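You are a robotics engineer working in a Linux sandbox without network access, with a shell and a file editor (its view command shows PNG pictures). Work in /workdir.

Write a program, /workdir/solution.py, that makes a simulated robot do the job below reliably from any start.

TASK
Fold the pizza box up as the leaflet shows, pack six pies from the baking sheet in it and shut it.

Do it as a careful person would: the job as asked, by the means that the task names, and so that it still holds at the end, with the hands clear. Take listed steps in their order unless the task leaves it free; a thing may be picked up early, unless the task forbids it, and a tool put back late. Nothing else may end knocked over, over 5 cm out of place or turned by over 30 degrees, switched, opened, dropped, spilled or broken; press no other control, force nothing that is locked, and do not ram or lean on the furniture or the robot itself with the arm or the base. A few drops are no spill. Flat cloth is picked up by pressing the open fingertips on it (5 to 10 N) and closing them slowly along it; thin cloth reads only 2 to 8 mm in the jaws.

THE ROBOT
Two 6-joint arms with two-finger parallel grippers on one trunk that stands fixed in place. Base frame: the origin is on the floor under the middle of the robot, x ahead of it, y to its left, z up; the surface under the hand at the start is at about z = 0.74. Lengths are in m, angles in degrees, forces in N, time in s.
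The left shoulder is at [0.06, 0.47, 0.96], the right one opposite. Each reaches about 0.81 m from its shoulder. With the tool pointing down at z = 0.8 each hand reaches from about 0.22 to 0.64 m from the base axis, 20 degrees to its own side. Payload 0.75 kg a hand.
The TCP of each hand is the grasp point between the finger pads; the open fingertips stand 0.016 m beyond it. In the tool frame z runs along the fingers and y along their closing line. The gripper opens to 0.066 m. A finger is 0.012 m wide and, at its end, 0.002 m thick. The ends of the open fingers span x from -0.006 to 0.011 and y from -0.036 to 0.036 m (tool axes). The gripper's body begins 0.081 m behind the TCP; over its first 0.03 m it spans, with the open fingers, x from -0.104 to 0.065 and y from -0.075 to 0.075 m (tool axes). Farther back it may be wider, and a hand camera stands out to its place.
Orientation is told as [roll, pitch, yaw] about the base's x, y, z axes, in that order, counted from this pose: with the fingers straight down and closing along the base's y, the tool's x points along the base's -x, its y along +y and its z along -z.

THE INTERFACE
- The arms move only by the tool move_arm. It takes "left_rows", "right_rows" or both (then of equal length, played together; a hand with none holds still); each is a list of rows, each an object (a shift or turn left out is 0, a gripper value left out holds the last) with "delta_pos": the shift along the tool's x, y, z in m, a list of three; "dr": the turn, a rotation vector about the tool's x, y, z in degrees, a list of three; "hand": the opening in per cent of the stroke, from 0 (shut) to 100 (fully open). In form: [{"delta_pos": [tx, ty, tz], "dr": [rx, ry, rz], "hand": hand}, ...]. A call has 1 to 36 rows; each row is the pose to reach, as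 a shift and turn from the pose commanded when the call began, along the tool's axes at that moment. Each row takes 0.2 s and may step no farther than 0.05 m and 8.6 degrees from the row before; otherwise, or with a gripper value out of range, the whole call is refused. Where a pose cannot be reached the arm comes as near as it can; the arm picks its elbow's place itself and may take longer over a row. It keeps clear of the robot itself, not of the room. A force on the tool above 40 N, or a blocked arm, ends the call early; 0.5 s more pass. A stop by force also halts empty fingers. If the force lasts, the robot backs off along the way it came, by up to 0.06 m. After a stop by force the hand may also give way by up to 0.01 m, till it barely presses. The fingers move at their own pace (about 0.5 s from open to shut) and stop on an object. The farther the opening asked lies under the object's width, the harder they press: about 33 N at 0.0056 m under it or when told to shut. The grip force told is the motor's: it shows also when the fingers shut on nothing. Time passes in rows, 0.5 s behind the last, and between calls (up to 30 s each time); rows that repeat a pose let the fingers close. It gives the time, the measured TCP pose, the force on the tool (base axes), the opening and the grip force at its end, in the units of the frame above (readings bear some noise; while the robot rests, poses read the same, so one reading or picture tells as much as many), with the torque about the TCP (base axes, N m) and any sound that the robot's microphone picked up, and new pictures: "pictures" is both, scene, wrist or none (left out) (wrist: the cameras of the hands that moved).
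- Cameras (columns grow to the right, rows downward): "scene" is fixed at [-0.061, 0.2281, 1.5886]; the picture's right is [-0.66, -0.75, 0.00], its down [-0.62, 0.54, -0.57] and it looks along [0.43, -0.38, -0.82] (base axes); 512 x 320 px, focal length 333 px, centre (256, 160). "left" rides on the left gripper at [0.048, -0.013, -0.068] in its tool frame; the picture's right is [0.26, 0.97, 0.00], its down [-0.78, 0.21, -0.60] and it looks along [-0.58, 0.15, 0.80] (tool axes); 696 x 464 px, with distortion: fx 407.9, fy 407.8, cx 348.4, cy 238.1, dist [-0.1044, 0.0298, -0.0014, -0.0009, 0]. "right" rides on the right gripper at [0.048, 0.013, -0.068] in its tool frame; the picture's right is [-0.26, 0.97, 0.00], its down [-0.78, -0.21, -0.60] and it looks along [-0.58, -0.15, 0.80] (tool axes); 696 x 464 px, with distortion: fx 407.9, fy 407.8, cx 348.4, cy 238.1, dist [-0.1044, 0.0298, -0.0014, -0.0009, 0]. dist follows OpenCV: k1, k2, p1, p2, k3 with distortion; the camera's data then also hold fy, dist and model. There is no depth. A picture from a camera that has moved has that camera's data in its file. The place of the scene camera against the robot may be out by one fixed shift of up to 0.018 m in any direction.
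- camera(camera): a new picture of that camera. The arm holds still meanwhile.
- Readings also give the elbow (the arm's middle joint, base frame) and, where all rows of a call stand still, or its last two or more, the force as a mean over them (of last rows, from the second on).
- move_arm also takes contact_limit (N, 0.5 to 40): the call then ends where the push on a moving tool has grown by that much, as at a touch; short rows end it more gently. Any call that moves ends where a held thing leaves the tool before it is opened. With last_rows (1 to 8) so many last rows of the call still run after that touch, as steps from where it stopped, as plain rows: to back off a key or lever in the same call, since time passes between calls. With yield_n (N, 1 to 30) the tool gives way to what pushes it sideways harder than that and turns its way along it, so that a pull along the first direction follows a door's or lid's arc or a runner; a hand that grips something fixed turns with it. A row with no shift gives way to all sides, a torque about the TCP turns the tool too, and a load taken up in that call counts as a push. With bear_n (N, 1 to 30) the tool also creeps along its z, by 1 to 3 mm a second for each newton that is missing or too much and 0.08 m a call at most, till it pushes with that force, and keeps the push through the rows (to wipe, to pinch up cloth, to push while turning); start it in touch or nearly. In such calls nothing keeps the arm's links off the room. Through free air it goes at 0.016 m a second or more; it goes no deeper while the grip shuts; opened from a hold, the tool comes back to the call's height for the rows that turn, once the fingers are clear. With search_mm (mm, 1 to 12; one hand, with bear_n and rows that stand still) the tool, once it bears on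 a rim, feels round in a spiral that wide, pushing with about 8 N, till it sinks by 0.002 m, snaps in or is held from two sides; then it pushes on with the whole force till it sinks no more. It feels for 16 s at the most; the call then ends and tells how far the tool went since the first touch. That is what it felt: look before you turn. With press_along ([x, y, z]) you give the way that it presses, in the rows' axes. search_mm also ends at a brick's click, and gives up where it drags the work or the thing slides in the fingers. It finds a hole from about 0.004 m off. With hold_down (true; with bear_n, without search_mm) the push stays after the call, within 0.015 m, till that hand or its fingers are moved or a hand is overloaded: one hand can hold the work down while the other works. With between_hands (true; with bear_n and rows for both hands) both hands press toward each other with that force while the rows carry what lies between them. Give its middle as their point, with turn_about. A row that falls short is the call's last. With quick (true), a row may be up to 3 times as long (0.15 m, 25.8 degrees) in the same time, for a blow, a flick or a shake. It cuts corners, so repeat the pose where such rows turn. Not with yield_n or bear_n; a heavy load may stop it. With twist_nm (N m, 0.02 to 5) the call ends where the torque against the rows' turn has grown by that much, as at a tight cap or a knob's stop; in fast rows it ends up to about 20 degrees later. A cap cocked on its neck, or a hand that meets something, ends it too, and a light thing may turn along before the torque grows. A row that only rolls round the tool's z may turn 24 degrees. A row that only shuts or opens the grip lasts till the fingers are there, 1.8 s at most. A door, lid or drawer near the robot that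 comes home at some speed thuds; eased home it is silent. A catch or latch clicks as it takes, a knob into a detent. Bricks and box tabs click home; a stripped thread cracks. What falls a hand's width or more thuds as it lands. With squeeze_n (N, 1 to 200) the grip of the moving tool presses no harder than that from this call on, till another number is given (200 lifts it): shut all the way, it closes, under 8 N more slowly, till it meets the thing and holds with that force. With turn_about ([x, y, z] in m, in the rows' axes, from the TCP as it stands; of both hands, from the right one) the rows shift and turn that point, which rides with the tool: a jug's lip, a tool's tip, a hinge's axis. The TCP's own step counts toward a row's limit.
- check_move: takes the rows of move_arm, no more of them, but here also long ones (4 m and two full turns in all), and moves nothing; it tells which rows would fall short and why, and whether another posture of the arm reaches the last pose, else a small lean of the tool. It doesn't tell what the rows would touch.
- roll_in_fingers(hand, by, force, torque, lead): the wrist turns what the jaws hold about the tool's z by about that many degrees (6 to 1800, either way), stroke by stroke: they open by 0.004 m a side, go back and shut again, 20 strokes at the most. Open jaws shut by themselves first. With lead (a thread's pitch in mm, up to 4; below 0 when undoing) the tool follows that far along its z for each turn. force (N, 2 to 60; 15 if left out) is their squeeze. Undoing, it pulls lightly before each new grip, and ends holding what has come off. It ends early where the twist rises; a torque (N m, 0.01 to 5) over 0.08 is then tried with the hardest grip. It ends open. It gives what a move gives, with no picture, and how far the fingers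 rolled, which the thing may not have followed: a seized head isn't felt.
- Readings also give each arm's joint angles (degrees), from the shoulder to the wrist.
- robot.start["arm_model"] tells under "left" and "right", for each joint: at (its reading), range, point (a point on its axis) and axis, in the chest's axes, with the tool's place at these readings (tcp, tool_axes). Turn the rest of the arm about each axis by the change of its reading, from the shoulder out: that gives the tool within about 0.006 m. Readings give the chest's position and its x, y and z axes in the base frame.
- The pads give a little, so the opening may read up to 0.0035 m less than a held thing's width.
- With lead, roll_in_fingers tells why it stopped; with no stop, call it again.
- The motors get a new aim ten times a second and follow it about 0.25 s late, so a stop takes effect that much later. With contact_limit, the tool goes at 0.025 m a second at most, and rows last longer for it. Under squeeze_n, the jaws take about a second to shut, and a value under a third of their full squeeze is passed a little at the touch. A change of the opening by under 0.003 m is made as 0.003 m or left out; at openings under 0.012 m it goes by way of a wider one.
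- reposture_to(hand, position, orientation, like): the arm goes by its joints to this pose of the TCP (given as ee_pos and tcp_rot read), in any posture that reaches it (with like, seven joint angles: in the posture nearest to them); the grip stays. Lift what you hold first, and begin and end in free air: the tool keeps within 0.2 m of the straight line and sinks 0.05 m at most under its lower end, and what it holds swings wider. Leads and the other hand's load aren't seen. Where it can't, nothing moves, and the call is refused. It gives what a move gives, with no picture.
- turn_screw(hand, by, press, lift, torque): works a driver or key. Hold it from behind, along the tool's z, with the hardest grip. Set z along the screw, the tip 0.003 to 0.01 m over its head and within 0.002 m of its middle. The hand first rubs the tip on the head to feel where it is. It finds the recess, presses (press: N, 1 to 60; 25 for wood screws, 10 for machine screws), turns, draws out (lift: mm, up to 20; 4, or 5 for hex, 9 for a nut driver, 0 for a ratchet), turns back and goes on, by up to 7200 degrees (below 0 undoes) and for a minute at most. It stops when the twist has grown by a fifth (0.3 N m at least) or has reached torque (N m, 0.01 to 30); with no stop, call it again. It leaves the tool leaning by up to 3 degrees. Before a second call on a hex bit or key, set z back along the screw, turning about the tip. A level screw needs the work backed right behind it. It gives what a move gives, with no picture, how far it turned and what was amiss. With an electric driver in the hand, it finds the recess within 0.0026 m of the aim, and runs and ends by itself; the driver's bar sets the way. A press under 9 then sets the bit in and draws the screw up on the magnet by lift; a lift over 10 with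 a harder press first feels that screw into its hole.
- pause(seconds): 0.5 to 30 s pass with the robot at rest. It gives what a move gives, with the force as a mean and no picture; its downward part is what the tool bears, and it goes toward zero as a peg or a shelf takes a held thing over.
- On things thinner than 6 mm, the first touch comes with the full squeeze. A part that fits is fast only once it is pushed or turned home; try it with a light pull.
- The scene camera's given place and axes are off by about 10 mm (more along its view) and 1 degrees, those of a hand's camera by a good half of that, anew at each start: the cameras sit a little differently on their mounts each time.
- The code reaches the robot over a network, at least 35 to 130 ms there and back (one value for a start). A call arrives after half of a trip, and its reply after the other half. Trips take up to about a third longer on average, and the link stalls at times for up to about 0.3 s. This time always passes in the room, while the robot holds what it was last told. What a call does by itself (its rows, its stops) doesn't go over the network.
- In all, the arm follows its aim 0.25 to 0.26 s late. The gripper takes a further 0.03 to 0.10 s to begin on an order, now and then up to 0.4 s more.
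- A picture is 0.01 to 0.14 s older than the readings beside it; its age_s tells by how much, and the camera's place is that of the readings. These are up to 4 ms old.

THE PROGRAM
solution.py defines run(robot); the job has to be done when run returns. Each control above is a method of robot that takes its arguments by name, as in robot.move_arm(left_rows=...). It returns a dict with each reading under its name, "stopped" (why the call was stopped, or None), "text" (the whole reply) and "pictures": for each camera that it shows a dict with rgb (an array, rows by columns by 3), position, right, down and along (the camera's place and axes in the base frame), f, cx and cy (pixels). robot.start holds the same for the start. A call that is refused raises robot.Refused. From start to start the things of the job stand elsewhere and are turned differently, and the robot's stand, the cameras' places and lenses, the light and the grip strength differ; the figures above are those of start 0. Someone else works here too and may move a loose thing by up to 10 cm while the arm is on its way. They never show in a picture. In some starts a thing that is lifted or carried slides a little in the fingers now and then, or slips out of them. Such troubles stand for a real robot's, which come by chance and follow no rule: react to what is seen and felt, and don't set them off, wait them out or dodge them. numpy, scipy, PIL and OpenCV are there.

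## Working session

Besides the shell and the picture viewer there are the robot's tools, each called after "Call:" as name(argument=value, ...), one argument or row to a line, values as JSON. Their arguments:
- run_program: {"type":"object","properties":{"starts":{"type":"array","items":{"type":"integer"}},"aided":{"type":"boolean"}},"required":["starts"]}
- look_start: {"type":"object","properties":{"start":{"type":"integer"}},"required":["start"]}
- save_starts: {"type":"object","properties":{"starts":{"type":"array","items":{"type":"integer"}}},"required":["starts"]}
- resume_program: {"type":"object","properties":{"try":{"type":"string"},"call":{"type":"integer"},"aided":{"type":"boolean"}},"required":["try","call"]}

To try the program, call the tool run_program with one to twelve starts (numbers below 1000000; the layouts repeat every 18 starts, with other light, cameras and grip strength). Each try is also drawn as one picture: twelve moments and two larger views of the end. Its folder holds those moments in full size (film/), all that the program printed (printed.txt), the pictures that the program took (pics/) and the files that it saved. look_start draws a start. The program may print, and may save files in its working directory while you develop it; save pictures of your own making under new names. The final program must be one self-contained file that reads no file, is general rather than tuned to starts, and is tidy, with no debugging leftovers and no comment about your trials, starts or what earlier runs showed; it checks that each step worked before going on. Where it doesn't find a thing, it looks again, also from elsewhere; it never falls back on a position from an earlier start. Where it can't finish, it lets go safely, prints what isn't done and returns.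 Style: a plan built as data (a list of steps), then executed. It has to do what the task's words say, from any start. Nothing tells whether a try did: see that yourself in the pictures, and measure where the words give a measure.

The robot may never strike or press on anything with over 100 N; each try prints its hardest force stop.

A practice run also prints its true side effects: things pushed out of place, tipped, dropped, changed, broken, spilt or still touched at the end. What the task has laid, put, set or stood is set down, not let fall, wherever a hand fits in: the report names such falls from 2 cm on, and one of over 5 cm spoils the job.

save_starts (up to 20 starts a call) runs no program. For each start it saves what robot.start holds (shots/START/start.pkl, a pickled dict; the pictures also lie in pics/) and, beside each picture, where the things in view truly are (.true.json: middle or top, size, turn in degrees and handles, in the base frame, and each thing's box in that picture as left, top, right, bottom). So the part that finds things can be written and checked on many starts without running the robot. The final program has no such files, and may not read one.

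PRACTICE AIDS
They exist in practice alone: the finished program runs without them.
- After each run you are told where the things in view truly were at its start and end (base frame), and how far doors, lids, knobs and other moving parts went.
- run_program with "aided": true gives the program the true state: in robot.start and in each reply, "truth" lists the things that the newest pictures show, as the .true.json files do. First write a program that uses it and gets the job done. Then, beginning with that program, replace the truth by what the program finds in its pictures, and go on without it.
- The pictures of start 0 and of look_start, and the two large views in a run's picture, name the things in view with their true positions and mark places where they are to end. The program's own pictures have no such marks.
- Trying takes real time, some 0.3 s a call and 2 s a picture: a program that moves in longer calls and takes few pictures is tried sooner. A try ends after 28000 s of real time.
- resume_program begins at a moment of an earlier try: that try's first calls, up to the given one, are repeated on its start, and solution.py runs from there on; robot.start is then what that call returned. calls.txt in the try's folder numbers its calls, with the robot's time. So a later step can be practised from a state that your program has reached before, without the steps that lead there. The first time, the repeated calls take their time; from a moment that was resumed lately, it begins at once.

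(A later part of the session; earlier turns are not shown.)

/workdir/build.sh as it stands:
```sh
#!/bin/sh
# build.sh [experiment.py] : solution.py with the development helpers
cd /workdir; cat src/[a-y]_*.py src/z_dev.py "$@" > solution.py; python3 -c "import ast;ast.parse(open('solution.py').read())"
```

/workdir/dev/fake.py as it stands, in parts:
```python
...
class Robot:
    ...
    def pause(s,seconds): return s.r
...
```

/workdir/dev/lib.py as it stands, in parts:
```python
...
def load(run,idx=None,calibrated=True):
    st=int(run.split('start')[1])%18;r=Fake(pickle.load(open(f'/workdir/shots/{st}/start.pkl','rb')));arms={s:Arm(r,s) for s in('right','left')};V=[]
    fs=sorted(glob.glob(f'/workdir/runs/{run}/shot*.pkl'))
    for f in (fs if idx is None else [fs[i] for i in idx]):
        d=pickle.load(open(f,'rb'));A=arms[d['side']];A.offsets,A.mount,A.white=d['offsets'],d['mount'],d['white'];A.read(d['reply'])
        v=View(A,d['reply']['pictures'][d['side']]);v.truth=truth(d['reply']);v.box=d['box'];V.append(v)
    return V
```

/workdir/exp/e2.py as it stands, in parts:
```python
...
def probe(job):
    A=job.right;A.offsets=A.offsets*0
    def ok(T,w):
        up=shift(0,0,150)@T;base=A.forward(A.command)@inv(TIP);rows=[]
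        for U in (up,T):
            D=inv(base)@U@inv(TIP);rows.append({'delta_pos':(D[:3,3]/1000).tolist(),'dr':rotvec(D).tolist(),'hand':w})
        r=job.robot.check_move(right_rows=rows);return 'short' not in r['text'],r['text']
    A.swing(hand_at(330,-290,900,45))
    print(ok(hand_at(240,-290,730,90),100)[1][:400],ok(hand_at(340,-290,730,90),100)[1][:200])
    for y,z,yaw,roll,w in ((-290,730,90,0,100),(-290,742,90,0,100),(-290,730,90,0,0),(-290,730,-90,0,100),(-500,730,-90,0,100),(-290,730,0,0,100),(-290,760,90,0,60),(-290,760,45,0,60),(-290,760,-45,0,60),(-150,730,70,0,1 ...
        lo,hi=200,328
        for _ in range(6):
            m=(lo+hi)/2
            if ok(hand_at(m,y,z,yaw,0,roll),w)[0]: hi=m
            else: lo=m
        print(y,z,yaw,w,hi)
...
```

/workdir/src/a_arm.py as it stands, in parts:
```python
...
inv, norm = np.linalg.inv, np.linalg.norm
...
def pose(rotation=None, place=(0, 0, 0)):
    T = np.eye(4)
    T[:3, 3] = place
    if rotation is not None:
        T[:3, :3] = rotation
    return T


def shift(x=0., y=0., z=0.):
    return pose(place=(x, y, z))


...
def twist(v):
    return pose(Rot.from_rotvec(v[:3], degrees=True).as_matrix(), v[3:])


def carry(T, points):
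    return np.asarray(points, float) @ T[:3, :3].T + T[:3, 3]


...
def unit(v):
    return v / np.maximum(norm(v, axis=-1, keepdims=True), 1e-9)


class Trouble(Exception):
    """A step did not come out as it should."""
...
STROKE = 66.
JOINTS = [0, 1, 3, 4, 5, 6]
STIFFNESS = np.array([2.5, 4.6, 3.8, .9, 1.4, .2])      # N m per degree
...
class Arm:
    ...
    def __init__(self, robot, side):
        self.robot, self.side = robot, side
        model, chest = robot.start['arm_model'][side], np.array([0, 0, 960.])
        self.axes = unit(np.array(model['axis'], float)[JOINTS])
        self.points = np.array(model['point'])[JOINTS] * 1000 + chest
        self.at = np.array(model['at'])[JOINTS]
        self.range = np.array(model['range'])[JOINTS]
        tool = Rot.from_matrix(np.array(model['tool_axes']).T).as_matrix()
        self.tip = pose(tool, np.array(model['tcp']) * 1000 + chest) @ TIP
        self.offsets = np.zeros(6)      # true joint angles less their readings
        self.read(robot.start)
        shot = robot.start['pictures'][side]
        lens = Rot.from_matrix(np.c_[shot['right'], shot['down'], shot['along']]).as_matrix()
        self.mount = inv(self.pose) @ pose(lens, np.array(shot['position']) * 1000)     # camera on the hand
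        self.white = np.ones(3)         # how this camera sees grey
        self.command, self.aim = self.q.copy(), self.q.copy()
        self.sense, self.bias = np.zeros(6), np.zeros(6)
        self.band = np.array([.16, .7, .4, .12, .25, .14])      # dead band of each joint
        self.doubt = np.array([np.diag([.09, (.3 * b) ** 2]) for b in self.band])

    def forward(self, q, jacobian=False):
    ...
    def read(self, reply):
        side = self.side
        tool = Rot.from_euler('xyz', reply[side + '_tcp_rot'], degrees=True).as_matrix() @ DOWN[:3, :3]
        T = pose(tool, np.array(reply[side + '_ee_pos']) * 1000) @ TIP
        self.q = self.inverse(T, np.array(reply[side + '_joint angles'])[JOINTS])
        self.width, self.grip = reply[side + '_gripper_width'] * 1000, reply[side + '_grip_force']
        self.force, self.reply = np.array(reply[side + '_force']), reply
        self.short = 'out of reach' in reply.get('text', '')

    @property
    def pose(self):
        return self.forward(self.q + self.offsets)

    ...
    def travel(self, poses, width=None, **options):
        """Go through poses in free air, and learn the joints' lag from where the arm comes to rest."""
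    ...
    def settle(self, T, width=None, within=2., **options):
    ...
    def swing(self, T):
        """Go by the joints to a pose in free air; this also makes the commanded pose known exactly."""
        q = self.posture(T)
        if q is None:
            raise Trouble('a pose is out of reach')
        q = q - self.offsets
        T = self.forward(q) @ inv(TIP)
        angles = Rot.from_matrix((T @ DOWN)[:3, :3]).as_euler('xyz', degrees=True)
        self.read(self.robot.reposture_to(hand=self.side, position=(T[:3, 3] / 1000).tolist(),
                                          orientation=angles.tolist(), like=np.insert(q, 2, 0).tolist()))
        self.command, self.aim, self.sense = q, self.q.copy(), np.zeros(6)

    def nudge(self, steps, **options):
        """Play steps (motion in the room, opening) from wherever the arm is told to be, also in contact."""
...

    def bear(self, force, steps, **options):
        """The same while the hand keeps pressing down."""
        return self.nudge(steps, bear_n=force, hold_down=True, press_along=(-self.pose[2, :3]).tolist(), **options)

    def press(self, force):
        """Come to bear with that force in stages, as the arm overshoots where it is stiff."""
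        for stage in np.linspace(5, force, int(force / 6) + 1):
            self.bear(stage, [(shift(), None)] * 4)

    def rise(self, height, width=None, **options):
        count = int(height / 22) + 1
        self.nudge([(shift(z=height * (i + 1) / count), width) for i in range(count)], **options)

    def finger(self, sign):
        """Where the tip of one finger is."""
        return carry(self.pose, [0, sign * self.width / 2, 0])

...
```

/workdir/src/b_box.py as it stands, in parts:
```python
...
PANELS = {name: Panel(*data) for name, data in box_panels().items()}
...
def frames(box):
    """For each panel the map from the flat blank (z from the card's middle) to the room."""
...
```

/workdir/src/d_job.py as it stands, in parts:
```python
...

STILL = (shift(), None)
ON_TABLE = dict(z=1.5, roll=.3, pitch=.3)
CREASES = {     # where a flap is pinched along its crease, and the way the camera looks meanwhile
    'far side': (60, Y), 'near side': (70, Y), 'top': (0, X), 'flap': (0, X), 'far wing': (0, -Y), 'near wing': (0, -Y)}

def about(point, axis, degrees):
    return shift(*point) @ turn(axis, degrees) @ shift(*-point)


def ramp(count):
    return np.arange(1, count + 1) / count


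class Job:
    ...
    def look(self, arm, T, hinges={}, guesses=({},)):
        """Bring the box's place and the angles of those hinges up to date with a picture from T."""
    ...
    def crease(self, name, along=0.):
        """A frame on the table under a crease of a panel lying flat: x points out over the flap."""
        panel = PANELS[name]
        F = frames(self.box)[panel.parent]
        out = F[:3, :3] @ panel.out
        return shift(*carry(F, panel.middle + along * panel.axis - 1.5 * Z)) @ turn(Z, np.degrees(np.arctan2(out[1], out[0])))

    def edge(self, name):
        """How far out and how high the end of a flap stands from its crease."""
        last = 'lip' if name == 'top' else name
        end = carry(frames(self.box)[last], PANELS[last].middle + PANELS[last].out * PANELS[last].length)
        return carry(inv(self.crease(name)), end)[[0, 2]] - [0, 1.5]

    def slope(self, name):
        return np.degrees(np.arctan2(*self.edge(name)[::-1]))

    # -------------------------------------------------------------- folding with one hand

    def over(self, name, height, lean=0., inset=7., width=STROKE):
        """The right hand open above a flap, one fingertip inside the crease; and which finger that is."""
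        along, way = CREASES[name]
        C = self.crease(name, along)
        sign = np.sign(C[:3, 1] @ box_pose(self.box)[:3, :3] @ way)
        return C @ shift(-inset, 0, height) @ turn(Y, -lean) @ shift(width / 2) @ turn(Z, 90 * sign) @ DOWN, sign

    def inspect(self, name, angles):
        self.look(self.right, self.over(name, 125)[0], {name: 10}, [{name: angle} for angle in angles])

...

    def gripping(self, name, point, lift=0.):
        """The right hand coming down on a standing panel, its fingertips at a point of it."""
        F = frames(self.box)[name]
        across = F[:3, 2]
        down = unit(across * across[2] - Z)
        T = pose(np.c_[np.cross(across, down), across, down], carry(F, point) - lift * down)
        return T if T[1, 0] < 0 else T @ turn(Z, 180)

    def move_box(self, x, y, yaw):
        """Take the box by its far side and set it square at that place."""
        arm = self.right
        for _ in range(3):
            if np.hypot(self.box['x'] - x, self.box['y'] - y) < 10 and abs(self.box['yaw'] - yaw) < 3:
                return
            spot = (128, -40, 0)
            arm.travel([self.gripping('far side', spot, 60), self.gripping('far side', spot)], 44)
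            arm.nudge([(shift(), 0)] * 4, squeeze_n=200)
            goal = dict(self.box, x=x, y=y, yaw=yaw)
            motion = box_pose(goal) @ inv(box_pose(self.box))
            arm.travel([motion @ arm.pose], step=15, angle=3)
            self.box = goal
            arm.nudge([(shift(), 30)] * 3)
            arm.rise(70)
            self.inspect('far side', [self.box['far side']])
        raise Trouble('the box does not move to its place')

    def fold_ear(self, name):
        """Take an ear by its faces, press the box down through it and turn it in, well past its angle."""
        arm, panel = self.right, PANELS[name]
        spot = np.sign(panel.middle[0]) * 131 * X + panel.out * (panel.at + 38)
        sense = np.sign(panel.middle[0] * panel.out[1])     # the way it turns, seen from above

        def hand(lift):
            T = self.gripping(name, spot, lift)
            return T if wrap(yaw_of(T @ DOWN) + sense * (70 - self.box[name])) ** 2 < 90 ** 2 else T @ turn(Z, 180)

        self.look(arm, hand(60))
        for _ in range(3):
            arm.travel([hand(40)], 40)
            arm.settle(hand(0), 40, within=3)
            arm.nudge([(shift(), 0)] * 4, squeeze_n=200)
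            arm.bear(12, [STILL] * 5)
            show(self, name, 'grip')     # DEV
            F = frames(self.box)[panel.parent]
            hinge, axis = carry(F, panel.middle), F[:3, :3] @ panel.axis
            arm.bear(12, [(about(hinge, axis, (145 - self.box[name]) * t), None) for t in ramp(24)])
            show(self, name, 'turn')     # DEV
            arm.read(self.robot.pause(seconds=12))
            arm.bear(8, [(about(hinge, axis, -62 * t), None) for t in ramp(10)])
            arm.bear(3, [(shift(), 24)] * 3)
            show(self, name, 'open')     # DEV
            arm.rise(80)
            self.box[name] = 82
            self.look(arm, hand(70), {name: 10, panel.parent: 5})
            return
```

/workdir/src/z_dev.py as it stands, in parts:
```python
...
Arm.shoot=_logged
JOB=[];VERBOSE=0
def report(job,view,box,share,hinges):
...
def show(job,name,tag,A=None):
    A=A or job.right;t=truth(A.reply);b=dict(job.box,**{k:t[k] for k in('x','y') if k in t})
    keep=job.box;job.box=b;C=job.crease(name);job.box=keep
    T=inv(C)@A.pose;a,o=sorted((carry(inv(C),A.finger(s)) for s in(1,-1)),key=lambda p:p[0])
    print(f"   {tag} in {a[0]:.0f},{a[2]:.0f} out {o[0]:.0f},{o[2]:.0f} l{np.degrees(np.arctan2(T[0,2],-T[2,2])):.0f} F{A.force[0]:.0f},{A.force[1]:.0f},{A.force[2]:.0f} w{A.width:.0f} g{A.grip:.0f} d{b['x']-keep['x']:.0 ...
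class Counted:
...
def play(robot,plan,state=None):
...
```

View /workdir/runs/025_start0/film.png

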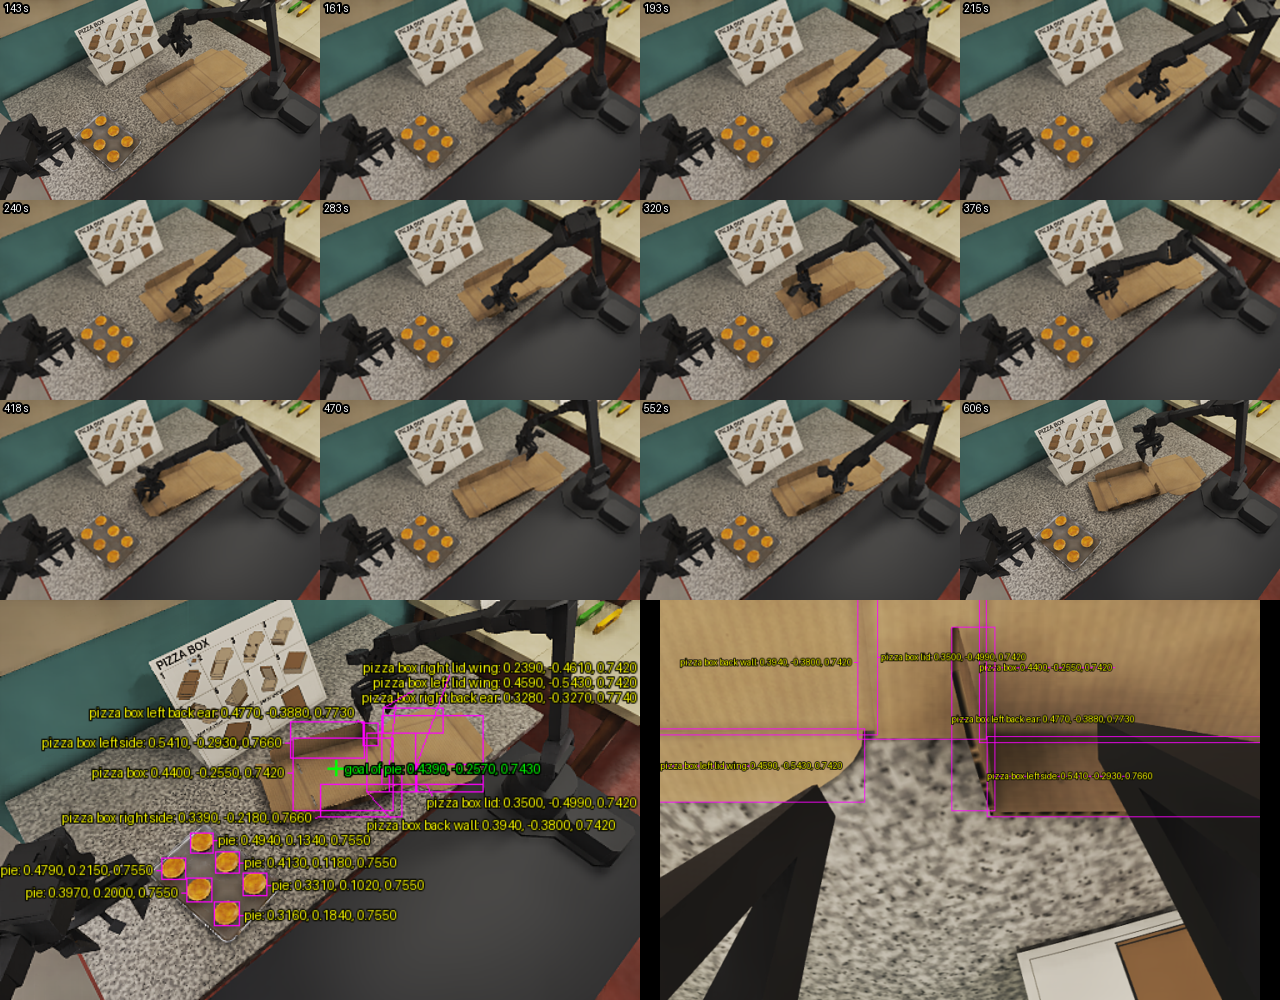

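```bash
cd /workdir
python3 - <<'E'
p='src/d_job.py';s=open(p).read()
a=s.index("    def inspect(self");b=s.index("    def gripping")
s=s[:a]+'''    def inspect(self, name, spread=4):
        self.look(self.right, self.over(name, 125)[0], {name: spread})

    def straddle(self, name, lean):
        """Set one fingertip lightly on the card inside the crease, the other low beyond the flap."""
        arm, out = self.right, self.edge(name)[0]
        width = min(out + 15, STROKE)
        inset = (width - out) / 2
        arm.travel([self.over(name, height, lean, inset, width)[0] for height in (70, 22)], width)
        arm.settle(self.over(name, 6, lean, inset, width)[0], width, step=8, angle=5)
        arm.bear(5, [STILL] * 4)
        show(self, name, 'touch')     # DEV

    def bent(self, name, angle, held=False):
        """Note that a crease has been bent that far: it keeps about six tenths of it."""
        self.box[name] = max(self.box[name], .6 * angle - 9 * (not held))

    def pry(self, name, roll=52.):
        """Pinch the flap between its edge and its crease, and roll the hand over the fingertip in the crease."""
        arm, C, sign = self.right, self.crease(name), self.over(name, 0)[1]
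        (out, high), axis, start = self.edge(name), C[:3, 1], self.box[name]
        span = out - 1.4 - .06 * high
        self.straddle(name, -3 if high < 8 else -1)
        arm.bear(5, [(shift(*-4 * C[:3, 0]), span)] * 4)
        show(self, name, 'span')     # DEV
        arm.bear(11, [(about(arm.finger(-sign), axis, -1), None)] * 4)
        arm.bear(17, [STILL] * 4)
        show(self, name, 'seat')     # DEV
        arm.bear(17, [(shift(), 20)] * 5, squeeze_n=14)
        show(self, name, 'close')     # DEV
        marks = [0, 4, 10, 17, 24, 32, 42, roll]
        for before, after in zip(marks, marks[1:]):
            if arm.width < span - 9 or arm.grip < 3:
                break
            self.bent(name, start + before + 2)
            arm.bear(17, [(about(arm.finger(sign), axis, (before - after) * t), None) for t in ramp(3)],
                     squeeze_n=min(16 + before / 3, 21))
        else:
            self.bent(name, start + roll)
        show(self, name, 'roll')     # DEV
        away, width = unit(arm.finger(-sign) - arm.finger(sign)), arm.width
        arm.nudge([(shift(*away * 8 * t + Z * 4), width + 12 * t) for t in ramp(3)], squeeze_n=200)
        arm.rise(80)

    def stand(self, name):
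        """Shut the jaws on a slanting flap so that it stands up between them, and lean it over to set its crease."""
        arm, C = self.right, self.crease(name)
        self.straddle(name, 0)
        arm.press(15)
        while arm.width > 6:
            width, step = arm.width, min(arm.width, 14)
            arm.bear(15, [(shift(*-C[:3, 0] * step * t / 2), width - step * t) for t in ramp(4)], squeeze_n=200)
            if arm.width > width - step / 2:
                break
        show(self, name, 'shut')     # DEV
        if arm.width < 8:
            tips = arm.pose[:3, 3]
            arm.bear(12, [(about(tips, C[:3, 1], -48 * t), 0) for t in ramp(12)])
            arm.read(self.robot.pause(seconds=15))
            show(self, name, 'held')     # DEV
            self.bent(name, 130, True)
            arm.bear(6, [(about(tips, C[:3, 1], 54 * t), None) for t in ramp(10)])
        arm.nudge([(shift(z=5), arm.width + 14)] * 3)
        arm.rise(90)

    def raise_flap(self, name, goal):
        """Bend a flap up from flat till it keeps that angle."""
        for _ in range(9):
            self.inspect(name)
            if self.box[name] >= goal:
                return
            (self.pry if self.box[name] < 31 else self.stand)(name)
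        raise Trouble(f'the {name} does not stay up')

'''+s[b:]
s=s.replace("self.inspect('far side', [self.box['far side']])","self.inspect('far side')")
s=s.replace("'top': (0, X),","'lip': (0, X), 'front': (0, X),")
a=s.index("        last = 'lip' if name == 'top' else name");b=s.index("    # -------------------------------------------------------------- folding with one hand")
s=s[:a]+'''        panel = PANELS[name]
        end = carry(frames(self.box)[name], panel.middle + panel.out * panel.length)
        return carry(inv(self.crease(name)), end)[[0, 2]] - [0, 1.5]

'''+s[b:]
s=s.replace("""        F = frames(self.box)[panel.parent]
        out = F[:3, :3] @ panel.out""","""        F = frames(dict(self.box, z=self.table, roll=0, pitch=0))[panel.parent]
        out = F[:3, :3] @ panel.out""")
s=s.replace("end = carry(frames(self.box)[name], panel.middle","end = carry(frames(dict(self.box, z=self.table, roll=0, pitch=0))[name], panel.middle")
open(p,'w').write(s)
E
cat > exp/e1.py <<'E'
def run(robot):
    play(robot,[('raise_flap','near side',70),('raise_flap','lip',70),('raise_flap','flap',15),('raise_flap','far wing',15)],'/workdir/runs/022_start0/state74.pkl')
E
./build.sh exp/e1.py; 
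cd dev; python3 fake.py 2>&1 | tail -5
```

```text
                             ~~~^^^^^^^^^
  File "<string>", line 888, in run
  File "<string>", line 883, in play
  File "<string>", line 776, in raise_flap
Trouble: the near side does not stay up
```

Call:
resume_program(
  try="022_start0",
  call=74,
  aided=true,
)

```text
start 0: the program crashed; ended at 615 s after 270 calls; force stops 2, the hardest at 65 N; side effects: none; picture: runs/026_start0/film.png
truly, at the start (base frame, m): pizza box middle [0.368, -0.277, 0.741], turned 178.0 degrees; pie middle [0.316, 0.184, 0.755], turned -74.0 degrees; pizza box inside top [0.368, -0.279, 0.743], turned 178.0 degrees; pie middle [0.413, 0.118, 0.755], turned 138.0 degrees; pie middle [0.479, 0.215, 0.755], turned -148.0 degrees; pie middle [0.331, 0.102, 0.755], turned 175.0 degrees; pie middle [0.494, 0.134, 0.755], turned 101.0 degrees; pie middle [0.397, 0.2, 0.755], turned -111.0 degrees; baking sheet middle [0.405, 0.159, 0.744], turned 101.0 degrees; pizza box front wall middle [0.373, -0.145, 0.741], turned to -0.0 degrees (shut 90.0, open 0.0); pizza box wall top middle [0.374, -0.116, 0.741], turned to -0.0 degrees (shut 90.0, open 0.0); pizza box right front ear middle [0.246, -0.14, 0.741], turned to -0.0 degrees (shut 90.0, open 0.0); pizza box inner wall middle [0.375, -0.088, 0.741], turned to 0.0 degrees (shut 90.0, open 0.0); pizza box right side middle [0.241, -0.273, 0.741], turned to 0.0 degrees (shut 90.0, open 0.0); pizza box left front ear middle [0.5, -0.149, 0.741], turned to -0.0 degrees (shut 90.0, open 0.0); pizza box left side middle [0.495, -0.281, 0.741], turned to 0.0 degrees (shut 90.0, open 0.0)
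truly, at the end (base frame, m): pizza box middle [0.403, -0.278, 0.742], turned -178.0 degrees; pie middle [0.316, 0.184, 0.755], turned -74.0 degrees; pizza box inside top [0.403, -0.28, 0.743], turned -178.0 degrees; pie middle [0.413, 0.118, 0.755], turned 138.0 degrees; pie middle [0.479, 0.215, 0.755], turned -148.0 degrees; pie middle [0.331, 0.102, 0.755], turned 175.0 degrees; pie middle [0.494, 0.134, 0.755], turned 101.0 degrees; pie middle [0.397, 0.2, 0.755], turned -111.0 degrees; pizza box left lid wing middle [0.53, -0.536, 0.742], turned to 0.1 degrees (shut 90.0, open 0.0); pizza box lid middle [0.413, -0.537, 0.741], turned to 0.0 degrees (shut 90.0, open 0.0); pizza box left back ear middle [0.516, -0.406, 0.766], turned to 0.0 degrees (shut 90.0, open 0.0); pizza box lid flap middle [0.417, -0.658, 0.749], turned to 21.8 degrees (shut 90.0, open 0.0); pizza box back wall middle [0.408, -0.41, 0.742], turned to -0.0 degrees (shut 90.0, open 0.0); pizza box right lid wing middle [0.296, -0.545, 0.742], turned to 0.1 degrees (shut 90.0, open 0.0); pizza box right back ear middle [0.302, -0.413, 0.766], turned to -0.2 degrees (shut 90.0, open 0.0); pizza box left side middle [0.512, -0.274, 0.766], turned to 74.7 degrees (shut 90.0, open 0.0)
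truly, parts that move: pizza box front wall turns from 90 (shut) to 0 (open) degrees: -0 at the start, -2 to 0.7 on the way, 0.7 at the end; pizza box wall top turns from 90 (shut) to 0 (open) degrees: -0 at the start, -4.2 to 18.2 on the way, 6.3 at the end; pizza box right front ear turns from 90 (shut) to 0 (open) degrees: -0 at the start, -0.4 to 0.1 on the way, -0.4 at the end; pizza box inner wall turns from 90 (shut) to 0 (open) degrees: 0 at the start, 0 to 119.4 on the way, 70.5 at the end; pizza box right side turns from 90 (shut) to 0 (open) degrees: 0 at the start, 0 to 133.7 on the way, 79 at the end; pizza box left front ear turns from 90 (shut) to 0 (open) degrees: -0 at the start, -0 to -0 on the way, -0 at the end; pizza box left side turns from 90 (shut) to 0 (open) degrees: 0 at the start, 0 to 75.9 on the way, 74.7 at the end; pizza box left back ear turns from 90 (shut) to 0 (open) degrees: 0 at the start, 0 to 0 on the way, 0 at the end
394,-273,2 err[ 1.2  0.9 -0.6 -0.2] far wing=-4/0.1
   touch in -7,4 out 50,0 l-3 F-6,0,11 w57 g0 d-1,-1,0 t0 a0.1 
   span in 1,3 out 45,1 l-3 F6,-1,7 w44 g7 d-1,-1,0 t0 a0.8 
   seat in 1,3 out 45,2 l-1 F-3,1,21 w44 g8 d-1,-1,0 t0 a2.3 
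   close in 1,3 out 45,2 l-1 F-4,2,17 w44 g13 d-1,-1,0 t0 a2.3 
   roll in 8,3 out 30,6 l8 F-7,1,15 w22 g3 d1,-2,0 t0 a0.0 
 look17 sh0.71 ov0.98 at 396,-274,2 err[ 1.7  1.4 -0.9 -0.2] far wing=-3/0.0
   touch in -6,3 out 52,0 l-3 F-4,0,12 w58 g0 d-2,-1,0 t0 a0.0 
   span in 0,3 out 45,1 l-3 F8,-0,7 w45 g9 d-1,-1,0 t0 a0.5 
   seat in 0,3 out 45,2 l-1 F-1,-0,20 w45 g9 d-1,-1,0 t0 a1.8 
   close in 0,3 out 45,2 l-1 F0,0,18 w45 g13 d-1,-1,0 t0 a1.9 
   roll in 5,3 out 26,6 l8 F-10,1,17 w22 g2 d2,-2,0 t0 a0.1 
 look18 sh0.76 ov0.98 at 400,-275,2 err[ 2.9  1.4  0.4 -0.1] far wing=-5/0.1
   touch in -4,3 out 53,0 l-3 F-11,2,12 w57 g0 d-3,-1,0 t0 a0.1 
   span in 2,3 out 46,1 l-2 F5,1,8 w44 g7 d-2,-1,0 t0 a0.6 
   seat in 2,3 out 47,2 l-1 F-4,2,21 w44 g8 d-2,-1,0 t0 a2.1 
   close in 2,3 out 47,2 l-1 F-3,2,16 w44 g13 d-2,-1,0 t0 a2.1 
   roll in 9,3 out 31,6 l9 F-9,2,16 w22 g2 d1,-2,1 t0 a0.0 
 look19 sh0.81 ov0.98 at 401,-276,2 err[ 0.8  0.8 -0.6  0.5] far wing=-2/0.0
   touch in -6,3 out 52,0 l-3 F-10,2,11 w57 g0 d-1,-1,-0 t0 a0.0 
   span in -0,3 out 44,1 l-2 F7,-1,6 w45 g8 d0,-2,1 t0 a0.6 
   seat in 0,3 out 45,2 l-1 F-2,1,21 w45 g8 d0,-2,1 t0 a1.6 
   close in 0,3 out 45,2 l-1 F-1,1,17 w45 g12 d0,-2,1 t0 a1.9 
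   roll in 7,3 out 34,8 l9 F-1,0,9 w27 g0 d4,-3,1 t0 a0.0 
Traceback (most recent call last):
  File "solution.py", line 888, in run
    play(robot,[('raise_flap','near side',70),('raise_flap','lip',70),('raise_flap','flap',15),('raise_flap','far wing',15)],'/workdir/runs/022_start0/state74.pkl')
    ~~~~^^^^^^^^^^^^^^^^^^^^^^^^^^^^^^^^^^^^^^^^^^^^^^^^^^^^^^^^^^^^^^^^^^^^^^^^^^^^^^^^^^^^^^^^^^^^^^^^^^^^^^^^^^^^^^^^^^^^^^^^^^^^^^^^^^^^^^^^^^^^^^^^^^^^^^^^^^^^
  File "solution.py", line 883, in play
    (getattr(job,step) if isinstance(step,str) else lambda *a:step(job,*a))(*args)
    ~~~~~~~~~~~~~~~~~~~~~~~~~~~~~~~~~~~~~~~~~~~~~~~~~~~~~~~~~~~~~~~~~~~~~~~^^^^^^^
  File "solution.py", line 776, in raise_flap
    raise Trouble(f'the {name} does not stay up')
<run_path>.Trouble: the far wing does not stay up
```

```bash
cd /workdir && grep -v '^stopped' runs/026_start0/printed.txt | head -84 | cut -c1-105 | sed 's/ t0 / /'; ls runs/026_start0/state*
```

```text
== raise_flap near side 70 @ 74
 look0 sh0.56 ov0.99 at 387,-289,-4 err[ 0.8  4.  -0.4 -0. ] near side=0/0.0
   touch in -8,4 out 58,-0 l-3 F-2,-3,17 w66 g1 d-1,-4,0 a0.0 
   span in -0,3 out 50,0 l-3 F-4,-4,7 w50 g0 d0,-5,0 a0.0 
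   seat in -1,2 out 49,1 l-2 F-8,-9,21 w50 g0 d0,-5,0 a0.2 
   close in 0,2 out 49,1 l-2 F-5,-4,12 w49 g12 d0,-5,0 a0.2 
   roll in 8,6 out 36,18 l25 F1,1,-2 w31 g0 d0,-4,0 a5.1 stopped in row 3 (right hand): the force
 look1 sh0.58 ov0.99 at 389,-288,-4 err[ 1.2  4.6 -1.3  0.7] near side=5/5.0
   touch in -11,4 out 55,0 l-3 F-3,-3,3 w66 g0 d-1,-5,-1 a5.0 
   span in -0,3 out 49,-0 l-3 F-5,-6,10 w49 g0 d4,-6,-1 a5.0 
   seat in -1,2 out 48,-0 l-3 F-8,-8,20 w49 g1 d4,-6,-1 a5.3 
   close in -1,3 out 48,0 l-3 F-9,-8,18 w49 g12 d4,-6,-2 a5.2 
   roll in -2,5 out 29,40 l49 F-7,-9,19 w47 g17 d5,-5,-2 a57.9 
 look2 sh0.59 ov0.99 at 391,-285,-5 err[ 1.4  4.8 -1.   0.6] near side=27/24.5
   touch in -8,3 out 53,2 l-1 F-4,-3,16 w60 g0 d-1,-5,-1 a24.5 
   span in -0,3 out 43,2 l-1 F-5,-4,10 w44 g3 d-1,-4,-1 a26.4 
   seat in -1,3 out 43,3 l-0 F-8,-8,22 w44 g3 d-1,-4,-1 a27.7 
   close in 0,3 out 43,3 l-0 F-6,-4,20 w42 g12 d-1,-4,-1 a27.8 
   roll in -3,16 out 13,37 l51 F-0,-6,20 w26 g15 d-1,-4,-1 a93.4 
 look3 sh0.61 ov0.99 at 384,-280,-5 err[ 1.4  5.1 -1.1 -0.1] near side=45/45.0
   touch in -9,3 out 42,3 l0 F-4,-5,11 w51 g0 d-1,-5,0 a45.0 
   shut in -3,3 out -1,3 l-0 F-7,-6,18 w2 g34 d2,-2,-1 a88.5 
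   held in -5,4 out -3,5 l47 F0,1,1 w2 g33 d5,2,-1 a133.7 
 look4 sh0.53 ov0.97 at 392,-275,-5 err[ 3.3  3.5 -0.2  0.7] near side=76/79.4
== raise_flap lip 70 @ 148
 look5 sh0.55 ov0.97 at 389,-274,-5 err[0.2 4.3 0.9 0.7] lip=3/0.2
   touch in -3,3 out 59,-0 l-3 F-5,-3,14 w62 g0 d-0,-4,-1 a0.2 
   span in 3,3 out 52,1 l-2 F6,9,7 w49 g10 d1,-3,-1 a0.7 
   seat in 3,3 out 52,1 l-1 F0,1,19 w49 g10 d1,-3,-1 a1.8 
   close in 3,3 out 52,1 l-1 F-1,1,16 w49 g13 d1,-3,-1 a1.8 
   roll in 3,4 out 32,40 l50 F-7,-4,19 w46 g19 d2,-1,-1 a47.3 
 look6 sh0.53 ov0.97 at 385,-251,1 err[ 1.8  4.2 -0.2  0. ] lip=21/18.6
   touch in -2,3 out 58,2 l-1 F-7,-8,11 w60 g2 d-2,-4,-0 a18.6 
   span in 6,3 out 48,3 l-0 F2,3,2 w42 g1 d-1,-2,-1 a20.5 stopped in row 4 (right hand): the held 
   seat in 6,3 out 49,4 l1 F-6,-6,19 w44 g5 d0,-0,-1 a18.8 
   close in 6,3 out 49,4 l1 F-3,-4,18 w43 g13 d0,-0,-1 a19.2 
   roll in 4,14 out 24,40 l54 F-6,-7,24 w33 g16 d6,10,-2 a75.7 
 look7 sh0.51 ov0.99 at 394,-248,-0 err[ 3.6  1.  -2.2  0.8] lip=31/36.5
   touch in -7,3 out 49,3 l0 F-3,-3,14 w56 g2 d-4,-1,-1 a36.4 
   shut in -2,3 out 3,3 l2 F0,4,16 w5 g33 d-3,1,-1 a85.4 
   held in -0,5 out 1,6 l49 F-6,-1,19 w2 g33 d-2,-0,-1 a119.4 
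 look8 sh0.41 ov0.99 at 389,-263,-1 err[ 2.8  2.1 -0.7  0.3] lip=78/70.5
== raise_flap flap 15 @ 204
 look9 sh0.70 ov0.99 at 388,-264,-1 err[ 1.7  1.2 -0.8  0. ] flap=1/0.2
   touch in -8,3 out 49,0 l-3 F-1,-0,13 w56 g0 d-2,-1,-0 a0.2 
   span in -3,3 out 40,1 l-3 F4,-3,7 w44 g9 d-2,-2,-0 a0.4 
   seat in -3,3 out 40,2 l-2 F-4,0,22 w44 g9 d-2,-2,-0 a1.3 
   close in -3,3 out 40,2 l-2 F-3,-1,16 w43 g13 d-2,-2,-0 a1.6 
   roll in -1,6 out 23,35 l50 F2,-0,18 w38 g18 d-2,-1,-0 a53.1 
 look10 sh0.82 ov0.99 at 380,-264,-1 err[ 1.   1.7 -0.9  0.3] flap=23/21.8
== raise_flap far wing 15 @ 224
 look11 sh0.77 ov0.98 at 380,-265,-1 err[ 1.3  1.  -0.8  0.1] far wing=-3/0.3
   touch in -5,3 out 53,0 l-3 F-9,3,13 w58 g0 d-1,-1,-0 a0.3 
   span in 2,3 out 46,1 l-3 F6,-0,8 w44 g5 d-0,-1,-0 a0.6 
   seat in 2,3 out 46,2 l-1 F-3,1,21 w44 g5 d-0,-1,-0 a2.1 
   close in 2,3 out 46,2 l-1 F-7,1,16 w44 g12 d-0,-1,-0 a2.0 
   roll in 10,3 out 31,6 l9 F-4,1,16 w21 g3 d2,-3,1 a0.0 
 look12 sh0.77 ov0.98 at 385,-266,-0 err[ 3.1  2.4 -0.3 -0. ] far wing=-11/0.0
   touch in 1,5 out 59,4 l-2 F-3,1,2 w58 g0 d-3,-2,0 a0.0 
   span in 9,3 out 52,2 l-1 F-2,1,14 w43 g2 d-3,-2,0 a0.0 
   seat in 9,3 out 53,3 l-0 F-6,2,21 w43 g4 d-3,-2,0 a0.0 
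   close in 17,3 out 39,3 l0 F-6,1,20 w22 g7 d-0,-3,1 a-0.0 
   roll in 17,3 out 39,3 l0 F-6,1,20 w22 g7 d-0,-3,1 a-0.0 
 look13 sh0.79 ov0.99 at 387,-268,0 err[ 3.1  1.4 -0.5 -0.5] far wing=-10/0.0
   touch in -4,3 out 53,0 l-3 F-10,2,12 w57 g0 d-3,-1,1 a0.0 
   span in 3,3 out 47,1 l-3 F6,-1,8 w44 g4 d-2,-2,1 a0.5 
   seat in 4,3 out 47,2 l-1 F-2,1,21 w44 g5 d-2,-2,1 a2.0 
   close in 4,3 out 47,2 l-1 F-5,0,14 w43 g11 d-2,-2,1 a2.2 
   roll in 9,3 out 36,7 l9 F-5,2,16 w28 g3 d-0,-2,1 a0.0 
 look14 sh0.74 ov0.98 at 387,-270,1 err[ 1.   0.9 -0.8 -0.1] far wing=-2/0.1
   touch in -4,5 out 54,2 l-2 F-3,0,2 w58 g0 d-1,-1,0 a0.1 
   span in 3,3 out 46,2 l-2 F2,-0,10 w42 g1 d-1,-1,0 a0.1 
   seat in 4,3 out 46,2 l-1 F-2,0,20 w43 g3 d-1,-1,0 a0.1 
   close in 4,3 out 45,2 l-1 F-3,0,16 w41 g13 d-1,-1,0 a0.0 
   roll in 8,3 out 32,4 l3 F-8,2,21 w24 g4 d2,-2,0 a0.0 
 look15 sh0.79 ov0.99 at 393,-271,1 err[ 3.5  2.3 -0.5  0.3] far wing=-10/0.0
   touch in -4,3 out 54,0 l-3 F-3,0,13 w58 g0 d-3,-2,-0 a0.0 
   span in 1,3 out 45,1 l-2 F10,-1,6 w44 g7 d-2,-2,1 a0.8 
   seat in 1,3 out 46,2 l-2 F0,1,20 w44 g7 d-2,-2,1 a1.8 
   close in 1,3 out 45,2 l-1 F1,1,17 w44 g13 d-2,-2,1 a2.0 
   roll in 6,3 out 32,7 l8 F-7,2,19 w27 g4 d-1,-3,1 a0.1 
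 look16 sh0.78 ov0.98 at 394,-273,2 err[ 1.2  0.9 -0.6 -0.2] far wing=-4/0.1
   touch in -7,4 out 50,0 l-3 F-6,0,11 w57 g0 d-1,-1,0 a0.1 
   span in 1,3 out 45,1 l-3 F6,-1,7 w44 g7 d-1,-1,0 a0.8 
runs/026_start0/state148.pkl
runs/026_start0/state204.pkl
runs/026_start0/state224.pkl
```

```bash
cd /workdir && cat > dev/log.py <<'E'
import pickle,sys,numpy as np
np.set_printoptions(suppress=True,linewidth=200,precision=1)
def calls(run):
    f=open(f'/workdir/runs/{run}/log.pkl','rb')
    while 1:
        try: yield pickle.load(f)
        except EOFError: return
if __name__=='__main__':
    a,b=(int(sys.argv[2]),int(sys.argv[3])) if len(sys.argv)>2 else (0,0);s=sys.argv[4] if len(sys.argv)>4 else 'right'
    for d in calls(sys.argv[1]):
        r=d['reply'];o={k:v for k,v in d['args'].items() if k in('bear_n','squeeze_n','contact_limit')}
        if a<=d['n']<=b: print(d['n'],d['call'][:4],len(d['args'].get(s+'_rows',[])),*[f'{k[0]}{v:.0f}' for k,v in o.items()],np.array(r[s+'_ee_pos'])*1000,np.array(r[s+'_tcp_rot']),'F',np.array(r[s+'_force']).round(),'w%.1f g%.0f'%(r[s+'_gripper_width']*1000,r[s+'_grip_force']),[n[:110] for n in d['notes']] or '')
        elif not b and d['notes']: print(d['n'],[n[:140] for n in d['notes']])
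E
python3 dev/log.py 026_start0 | head; python3 dev/log.py 026_start0 79 89;python3 dev/log.py 026_start0 229 236
```

```text
88 ['stopped in row 3 (right hand): the force on the tool passed its limit at 40 N (the readings are from after the stop); the commanded pose is ']
142 ['stopped in row 12 (right hand): the force on the tool passed its limit at 65 N (the readings are from after the stop); the commanded pose is']
172 ['stopped in row 4 (right hand): the held thing left the tool; the commanded pose is now the measured one']
79 move 4 b5 [ 265.  -208.8  757.6] [-3.5  1.3 89.3] F [-2. -3. 17.] w65.9 g1 
80 move 4 b5 [ 266.1 -209.7  757.3] [-3.1  1.2 89.3] F [-4. -4.  7.] w50.0 g0 
81 move 4 b11 [ 266.3 -209.7  757.5] [-2.4  1.4 89.2] F [-6. -4.  8.] w50.0 g0 
82 move 4 b17 [ 266.6 -209.6  757.3] [-2.4  1.4 89.1] F [-8. -9. 21.] w50.0 g0 
83 move 5 b17 s14 [ 266.6 -209.3  757.4] [-2.4  1.4 89.3] F [-5. -4. 12.] w49.0 g12 
84 move 3 b17 s16 [ 267.4 -209.7  758.8] [ 1.5  0.9 89.3] F [-8. -9. 22.] w49.0 g16 
85 move 3 b17 s17 [ 269.3 -210.1  761.3] [ 7.3  1.2 89.3] F [-8. -9. 20.] w49.0 g16 
86 move 3 b17 s19 [ 271.9 -210.9  764.1] [14.6  1.2 89.4] F [-7. -8. 20.] w48.6 g19 
87 move 3 b17 s21 [ 274.7 -211.4  766.7] [21.7  1.4 89.5] F [-8. -9. 19.] w48.6 g18 
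88 move 3 b17 s21 [ 275.2 -211.5  766.1] [24.4  1.7 89.6] F [ 1.  1. -2.] w30.6 g0 ['stopped in row 3 (right hand): the force on the tool passed its limit at 40 N (the readings are from after the']
89 move 3 s200 [ 268.2 -212.8  770. ] [24.7  1.9 89.7] F [ 4.  4. -5.] w42.1 g0 
229 move 4 b5 [ 494.6 -531.6  757.8] [ -3.7  -1.2 -87.8] F [-9.  3. 13.] w57.6 g0 
230 move 4 b5 [ 495.4 -531.9  758.1] [ -3.5  -1.1 -87.6] F [ 6. -0.  8.] w43.9 g5 
231 move 4 b11 [ 495.2 -531.9  758.4] [ -2.1  -1.3 -87.6] F [ 1.  0. 15.] w43.9 g5 
232 move 4 b17 [ 495.3 -531.9  758.4] [ -2.1  -1.3 -87.6] F [-3.  1. 21.] w44.3 g5 
233 move 5 b17 s14 [ 495.2 -531.9  758.5] [ -2.2  -1.2 -87.5] F [-7.  1. 16.] w43.6 g12 
234 move 3 b17 s16 [ 494.7 -531.5  759.5] [  1.9  -1.5 -87.4] F [-3.  1. 22.] w41.8 g16 
235 move 3 b17 s17 [ 491.3 -531.4  759.9] [  7.7  -1.2 -87.4] F [-4.  1. 16.] w21.2 g3 
236 move 3 s200 [ 495.8 -531.7  760.9] [  7.4  -1.2 -87.7] F [-9.  2.  9.] w33.5 g1 
```

```bash
cd /workdir && python3 - <<'E'
p='src/a_arm.py';s=open(p).read()
a=s.index("    def bear(self");b=s.index("    def finger(self")
s=s[:a]+'''    def leading(self, load, steps, axes):
        """Add to steps what the soft joints need for the fingertips to exert that load without straying."""
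        J = self.forward(self.q, True)[1]
        lead = J @ (J[:3].T @ load / STIFFNESS) * np.r_[[1000 * np.radians(1)] * 3, 1, 1, 1]
        change, self.lead, tips = (lead - self.lead) * axes, lead, self.pose[:3, 3]
        parts = np.minimum(np.arange(1, len(steps) + 1) / 3, 1)[:, None] * np.roll(change, 3)
        return [(shift(*tips) @ twist(part) @ shift(*-tips) @ motion, width) for part, (motion, width) in zip(parts, steps)]

    def bear(self, force, steps, side=np.zeros(3), **options):
        """Play steps while the hand keeps pressing down, and sideways with that force."""
        return self.nudge(self.leading(side - force * Z, steps, [1, 1, 0, 1, 1, 1]), bear_n=force, hold_down=True,
                          press_along=(-self.pose[2, :3]).tolist(), **options)

    def press(self, force, side=np.zeros(3)):
        """Come to bear with that force in stages, as the arm overshoots where it is stiff."""
        for stage in np.linspace(5, force, int(force / 6) + 1):
            self.bear(stage, [STILL] * 4, side * stage / force)

    def ease(self, steps):
        """Stop pressing in the course of these steps."""
        self.nudge(self.leading(np.zeros(3), steps, 1), squeeze_n=200)

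    def rise(self, height, width=None, **options):
        count = int(height / 22) + 1
        self.nudge([(shift(z=height * (i + 1) / count), width) for i in range(count)], **options)

'''+s[b:]
s=s.replace("""        self.short = 'out of reach' in reply.get('text', '')
""","""        self.short = 'out of reach' in reply.get('text', '')
        if reply.get('stopped'):
            self.lead = np.zeros(6)
""")
s=s.replace("""        self.sense, self.bias = np.zeros(6), np.zeros(6)
""","""        self.sense, self.bias, self.lead = np.zeros(6), np.zeros(6), np.zeros(6)
""")
s=s.replace("self.command, self.aim, self.sense = q, self.q.copy(), np.zeros(6)","self.command, self.aim, self.sense, self.lead = q, self.q.copy(), np.zeros(6), np.zeros(6)")
s=s.replace("""JOINTS = [0, 1""","""STILL = (np.eye(4), None)               # a step that moves neither hand nor fingers
JOINTS = [0, 1""")
open(p,'w').write(s)
p='src/d_job.py';s=open(p).read()
s=s.replace("STILL = (shift(), None)\n","")
a=s.index("    def pry(self");b=s.index("    def raise_flap")
s=s[:a]+'''    def pry(self, name, roll=52.):
        """Pinch the flap between its edge and its crease, and roll the hand over the fingertip in the crease."""
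        arm, C, sign = self.right, self.crease(name), self.over(name, 0)[1]
        (out, high), axis, inward, start = self.edge(name), C[:3, 1], -C[:3, 0], self.box[name]
        span = out - 1.4 - .06 * high
        self.straddle(name, -3 if high < 8 else -1)
        arm.bear(5, [(shift(*2 * inward), span)] * 4, 2 * inward)
        show(self, name, 'span')     # DEV
        arm.bear(11, [STILL] * 4, 3 * inward)
        arm.bear(17, [STILL] * 4, 4 * inward)
        show(self, name, 'seat')     # DEV
        arm.bear(17, [(shift(), 20)] * 5, 4 * inward, squeeze_n=14)
        show(self, name, 'close')     # DEV
        marks = [0, 4, 10, 17, 24, 32, 42, roll]
        for before, after in zip(marks, marks[1:]):
            if arm.width < span - 9 or arm.grip < 3:
                break
            self.bent(name, start + before + 2)
            arm.bear(17, [(about(arm.finger(sign), axis, (before - after) * t), None) for t in ramp(3)], 4 * inward,
                     squeeze_n=min(15 + before / 4, 20))
            if high < 4 and before < 11: show(self, name, 'r')     # DEV
        else:
            self.bent(name, start + roll)
        show(self, name, 'roll')     # DEV
        arm.ease([(shift(z=6 * t), arm.width + 12 * t) for t in ramp(3)])
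        arm.rise(80)

    def stand(self, name):
        """Shut the jaws on a slanting flap so that it stands up between them, and lean it over to set its crease."""
        arm, C = self.right, self.crease(name)
        self.straddle(name, 0)
        arm.press(15)
        while arm.width > 6:
            width, step = arm.width, min(arm.width, 14)
            arm.bear(15, [(shift(*-C[:3, 0] * step * t / 2), width - step * t) for t in ramp(4)], squeeze_n=200)
            if arm.width > width - step / 2:
                break
        show(self, name, 'shut')     # DEV
        if arm.width < 8:
            for _ in range(3):
                arm.bear(12, [(about(arm.pose[:3, 3], C[:3, 1], -15 * t), 0) for t in ramp(4)])
            arm.read(self.robot.pause(seconds=15))
            show(self, name, 'held')     # DEV
            self.bent(name, 130, True)
            arm.bear(6, [(about(arm.pose[:3, 3], C[:3, 1], 52 * t), None) for t in ramp(10)])
        arm.ease([(shift(z=4), arm.width + 14)] * 3)
        arm.rise(90)

'''+s[b:]
s=s.replace("""            arm.bear(3, [(shift(), 24)] * 3)
""","""            arm.ease([(shift(), 24)] * 3)
""")
s=s.replace("for _ in range(9):\n            self.inspect(name)","for _ in range(6):\n            self.inspect(name)")
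open(p,'w').write(s)
p='src/z_dev.py';s=open(p).read()
s=s.replace("""        (getattr(job,step) if isinstance(step,str) else lambda *a:step(job,*a))(*args)
""","""        f=getattr(job,step) if isinstance(step,str) else lambda *a:step(job,*a)
        try: f(*args)
        except Trouble as e: print('TROUBLE',e);break
""")
s=s.replace(""" t{t.get('tilt')} a{t.get(name)} {(A.reply['stopped'] or '')[:40]}")""",""" {'t%.0f '%t['tilt'] if t.get('tilt') else ''}a{t.get(name)}",*[f"{k}={t.get(k)}" for k in WATCH],(A.reply['stopped'] or '')[30:60])""")
s=s.replace("JOB=[];VERBOSE=0","JOB=[];VERBOSE=0;WATCH=[]")
open(p,'w').write(s)
E
cat > exp/e1.py <<'E'
def run(robot):
    play(robot,[('raise_flap','far wing',15),('move_box',415,-270,3),('raise_flap','near wing',15)],'/workdir/runs/026_start0/state224.pkl')
E
./build.sh exp/e1.py; 
cd dev; python3 fake.py 2>&1 | tail -5
```

```text
== raise_flap far wing 15 @ 224
TROUBLE the far wing does not stay up
== end @ 286
```

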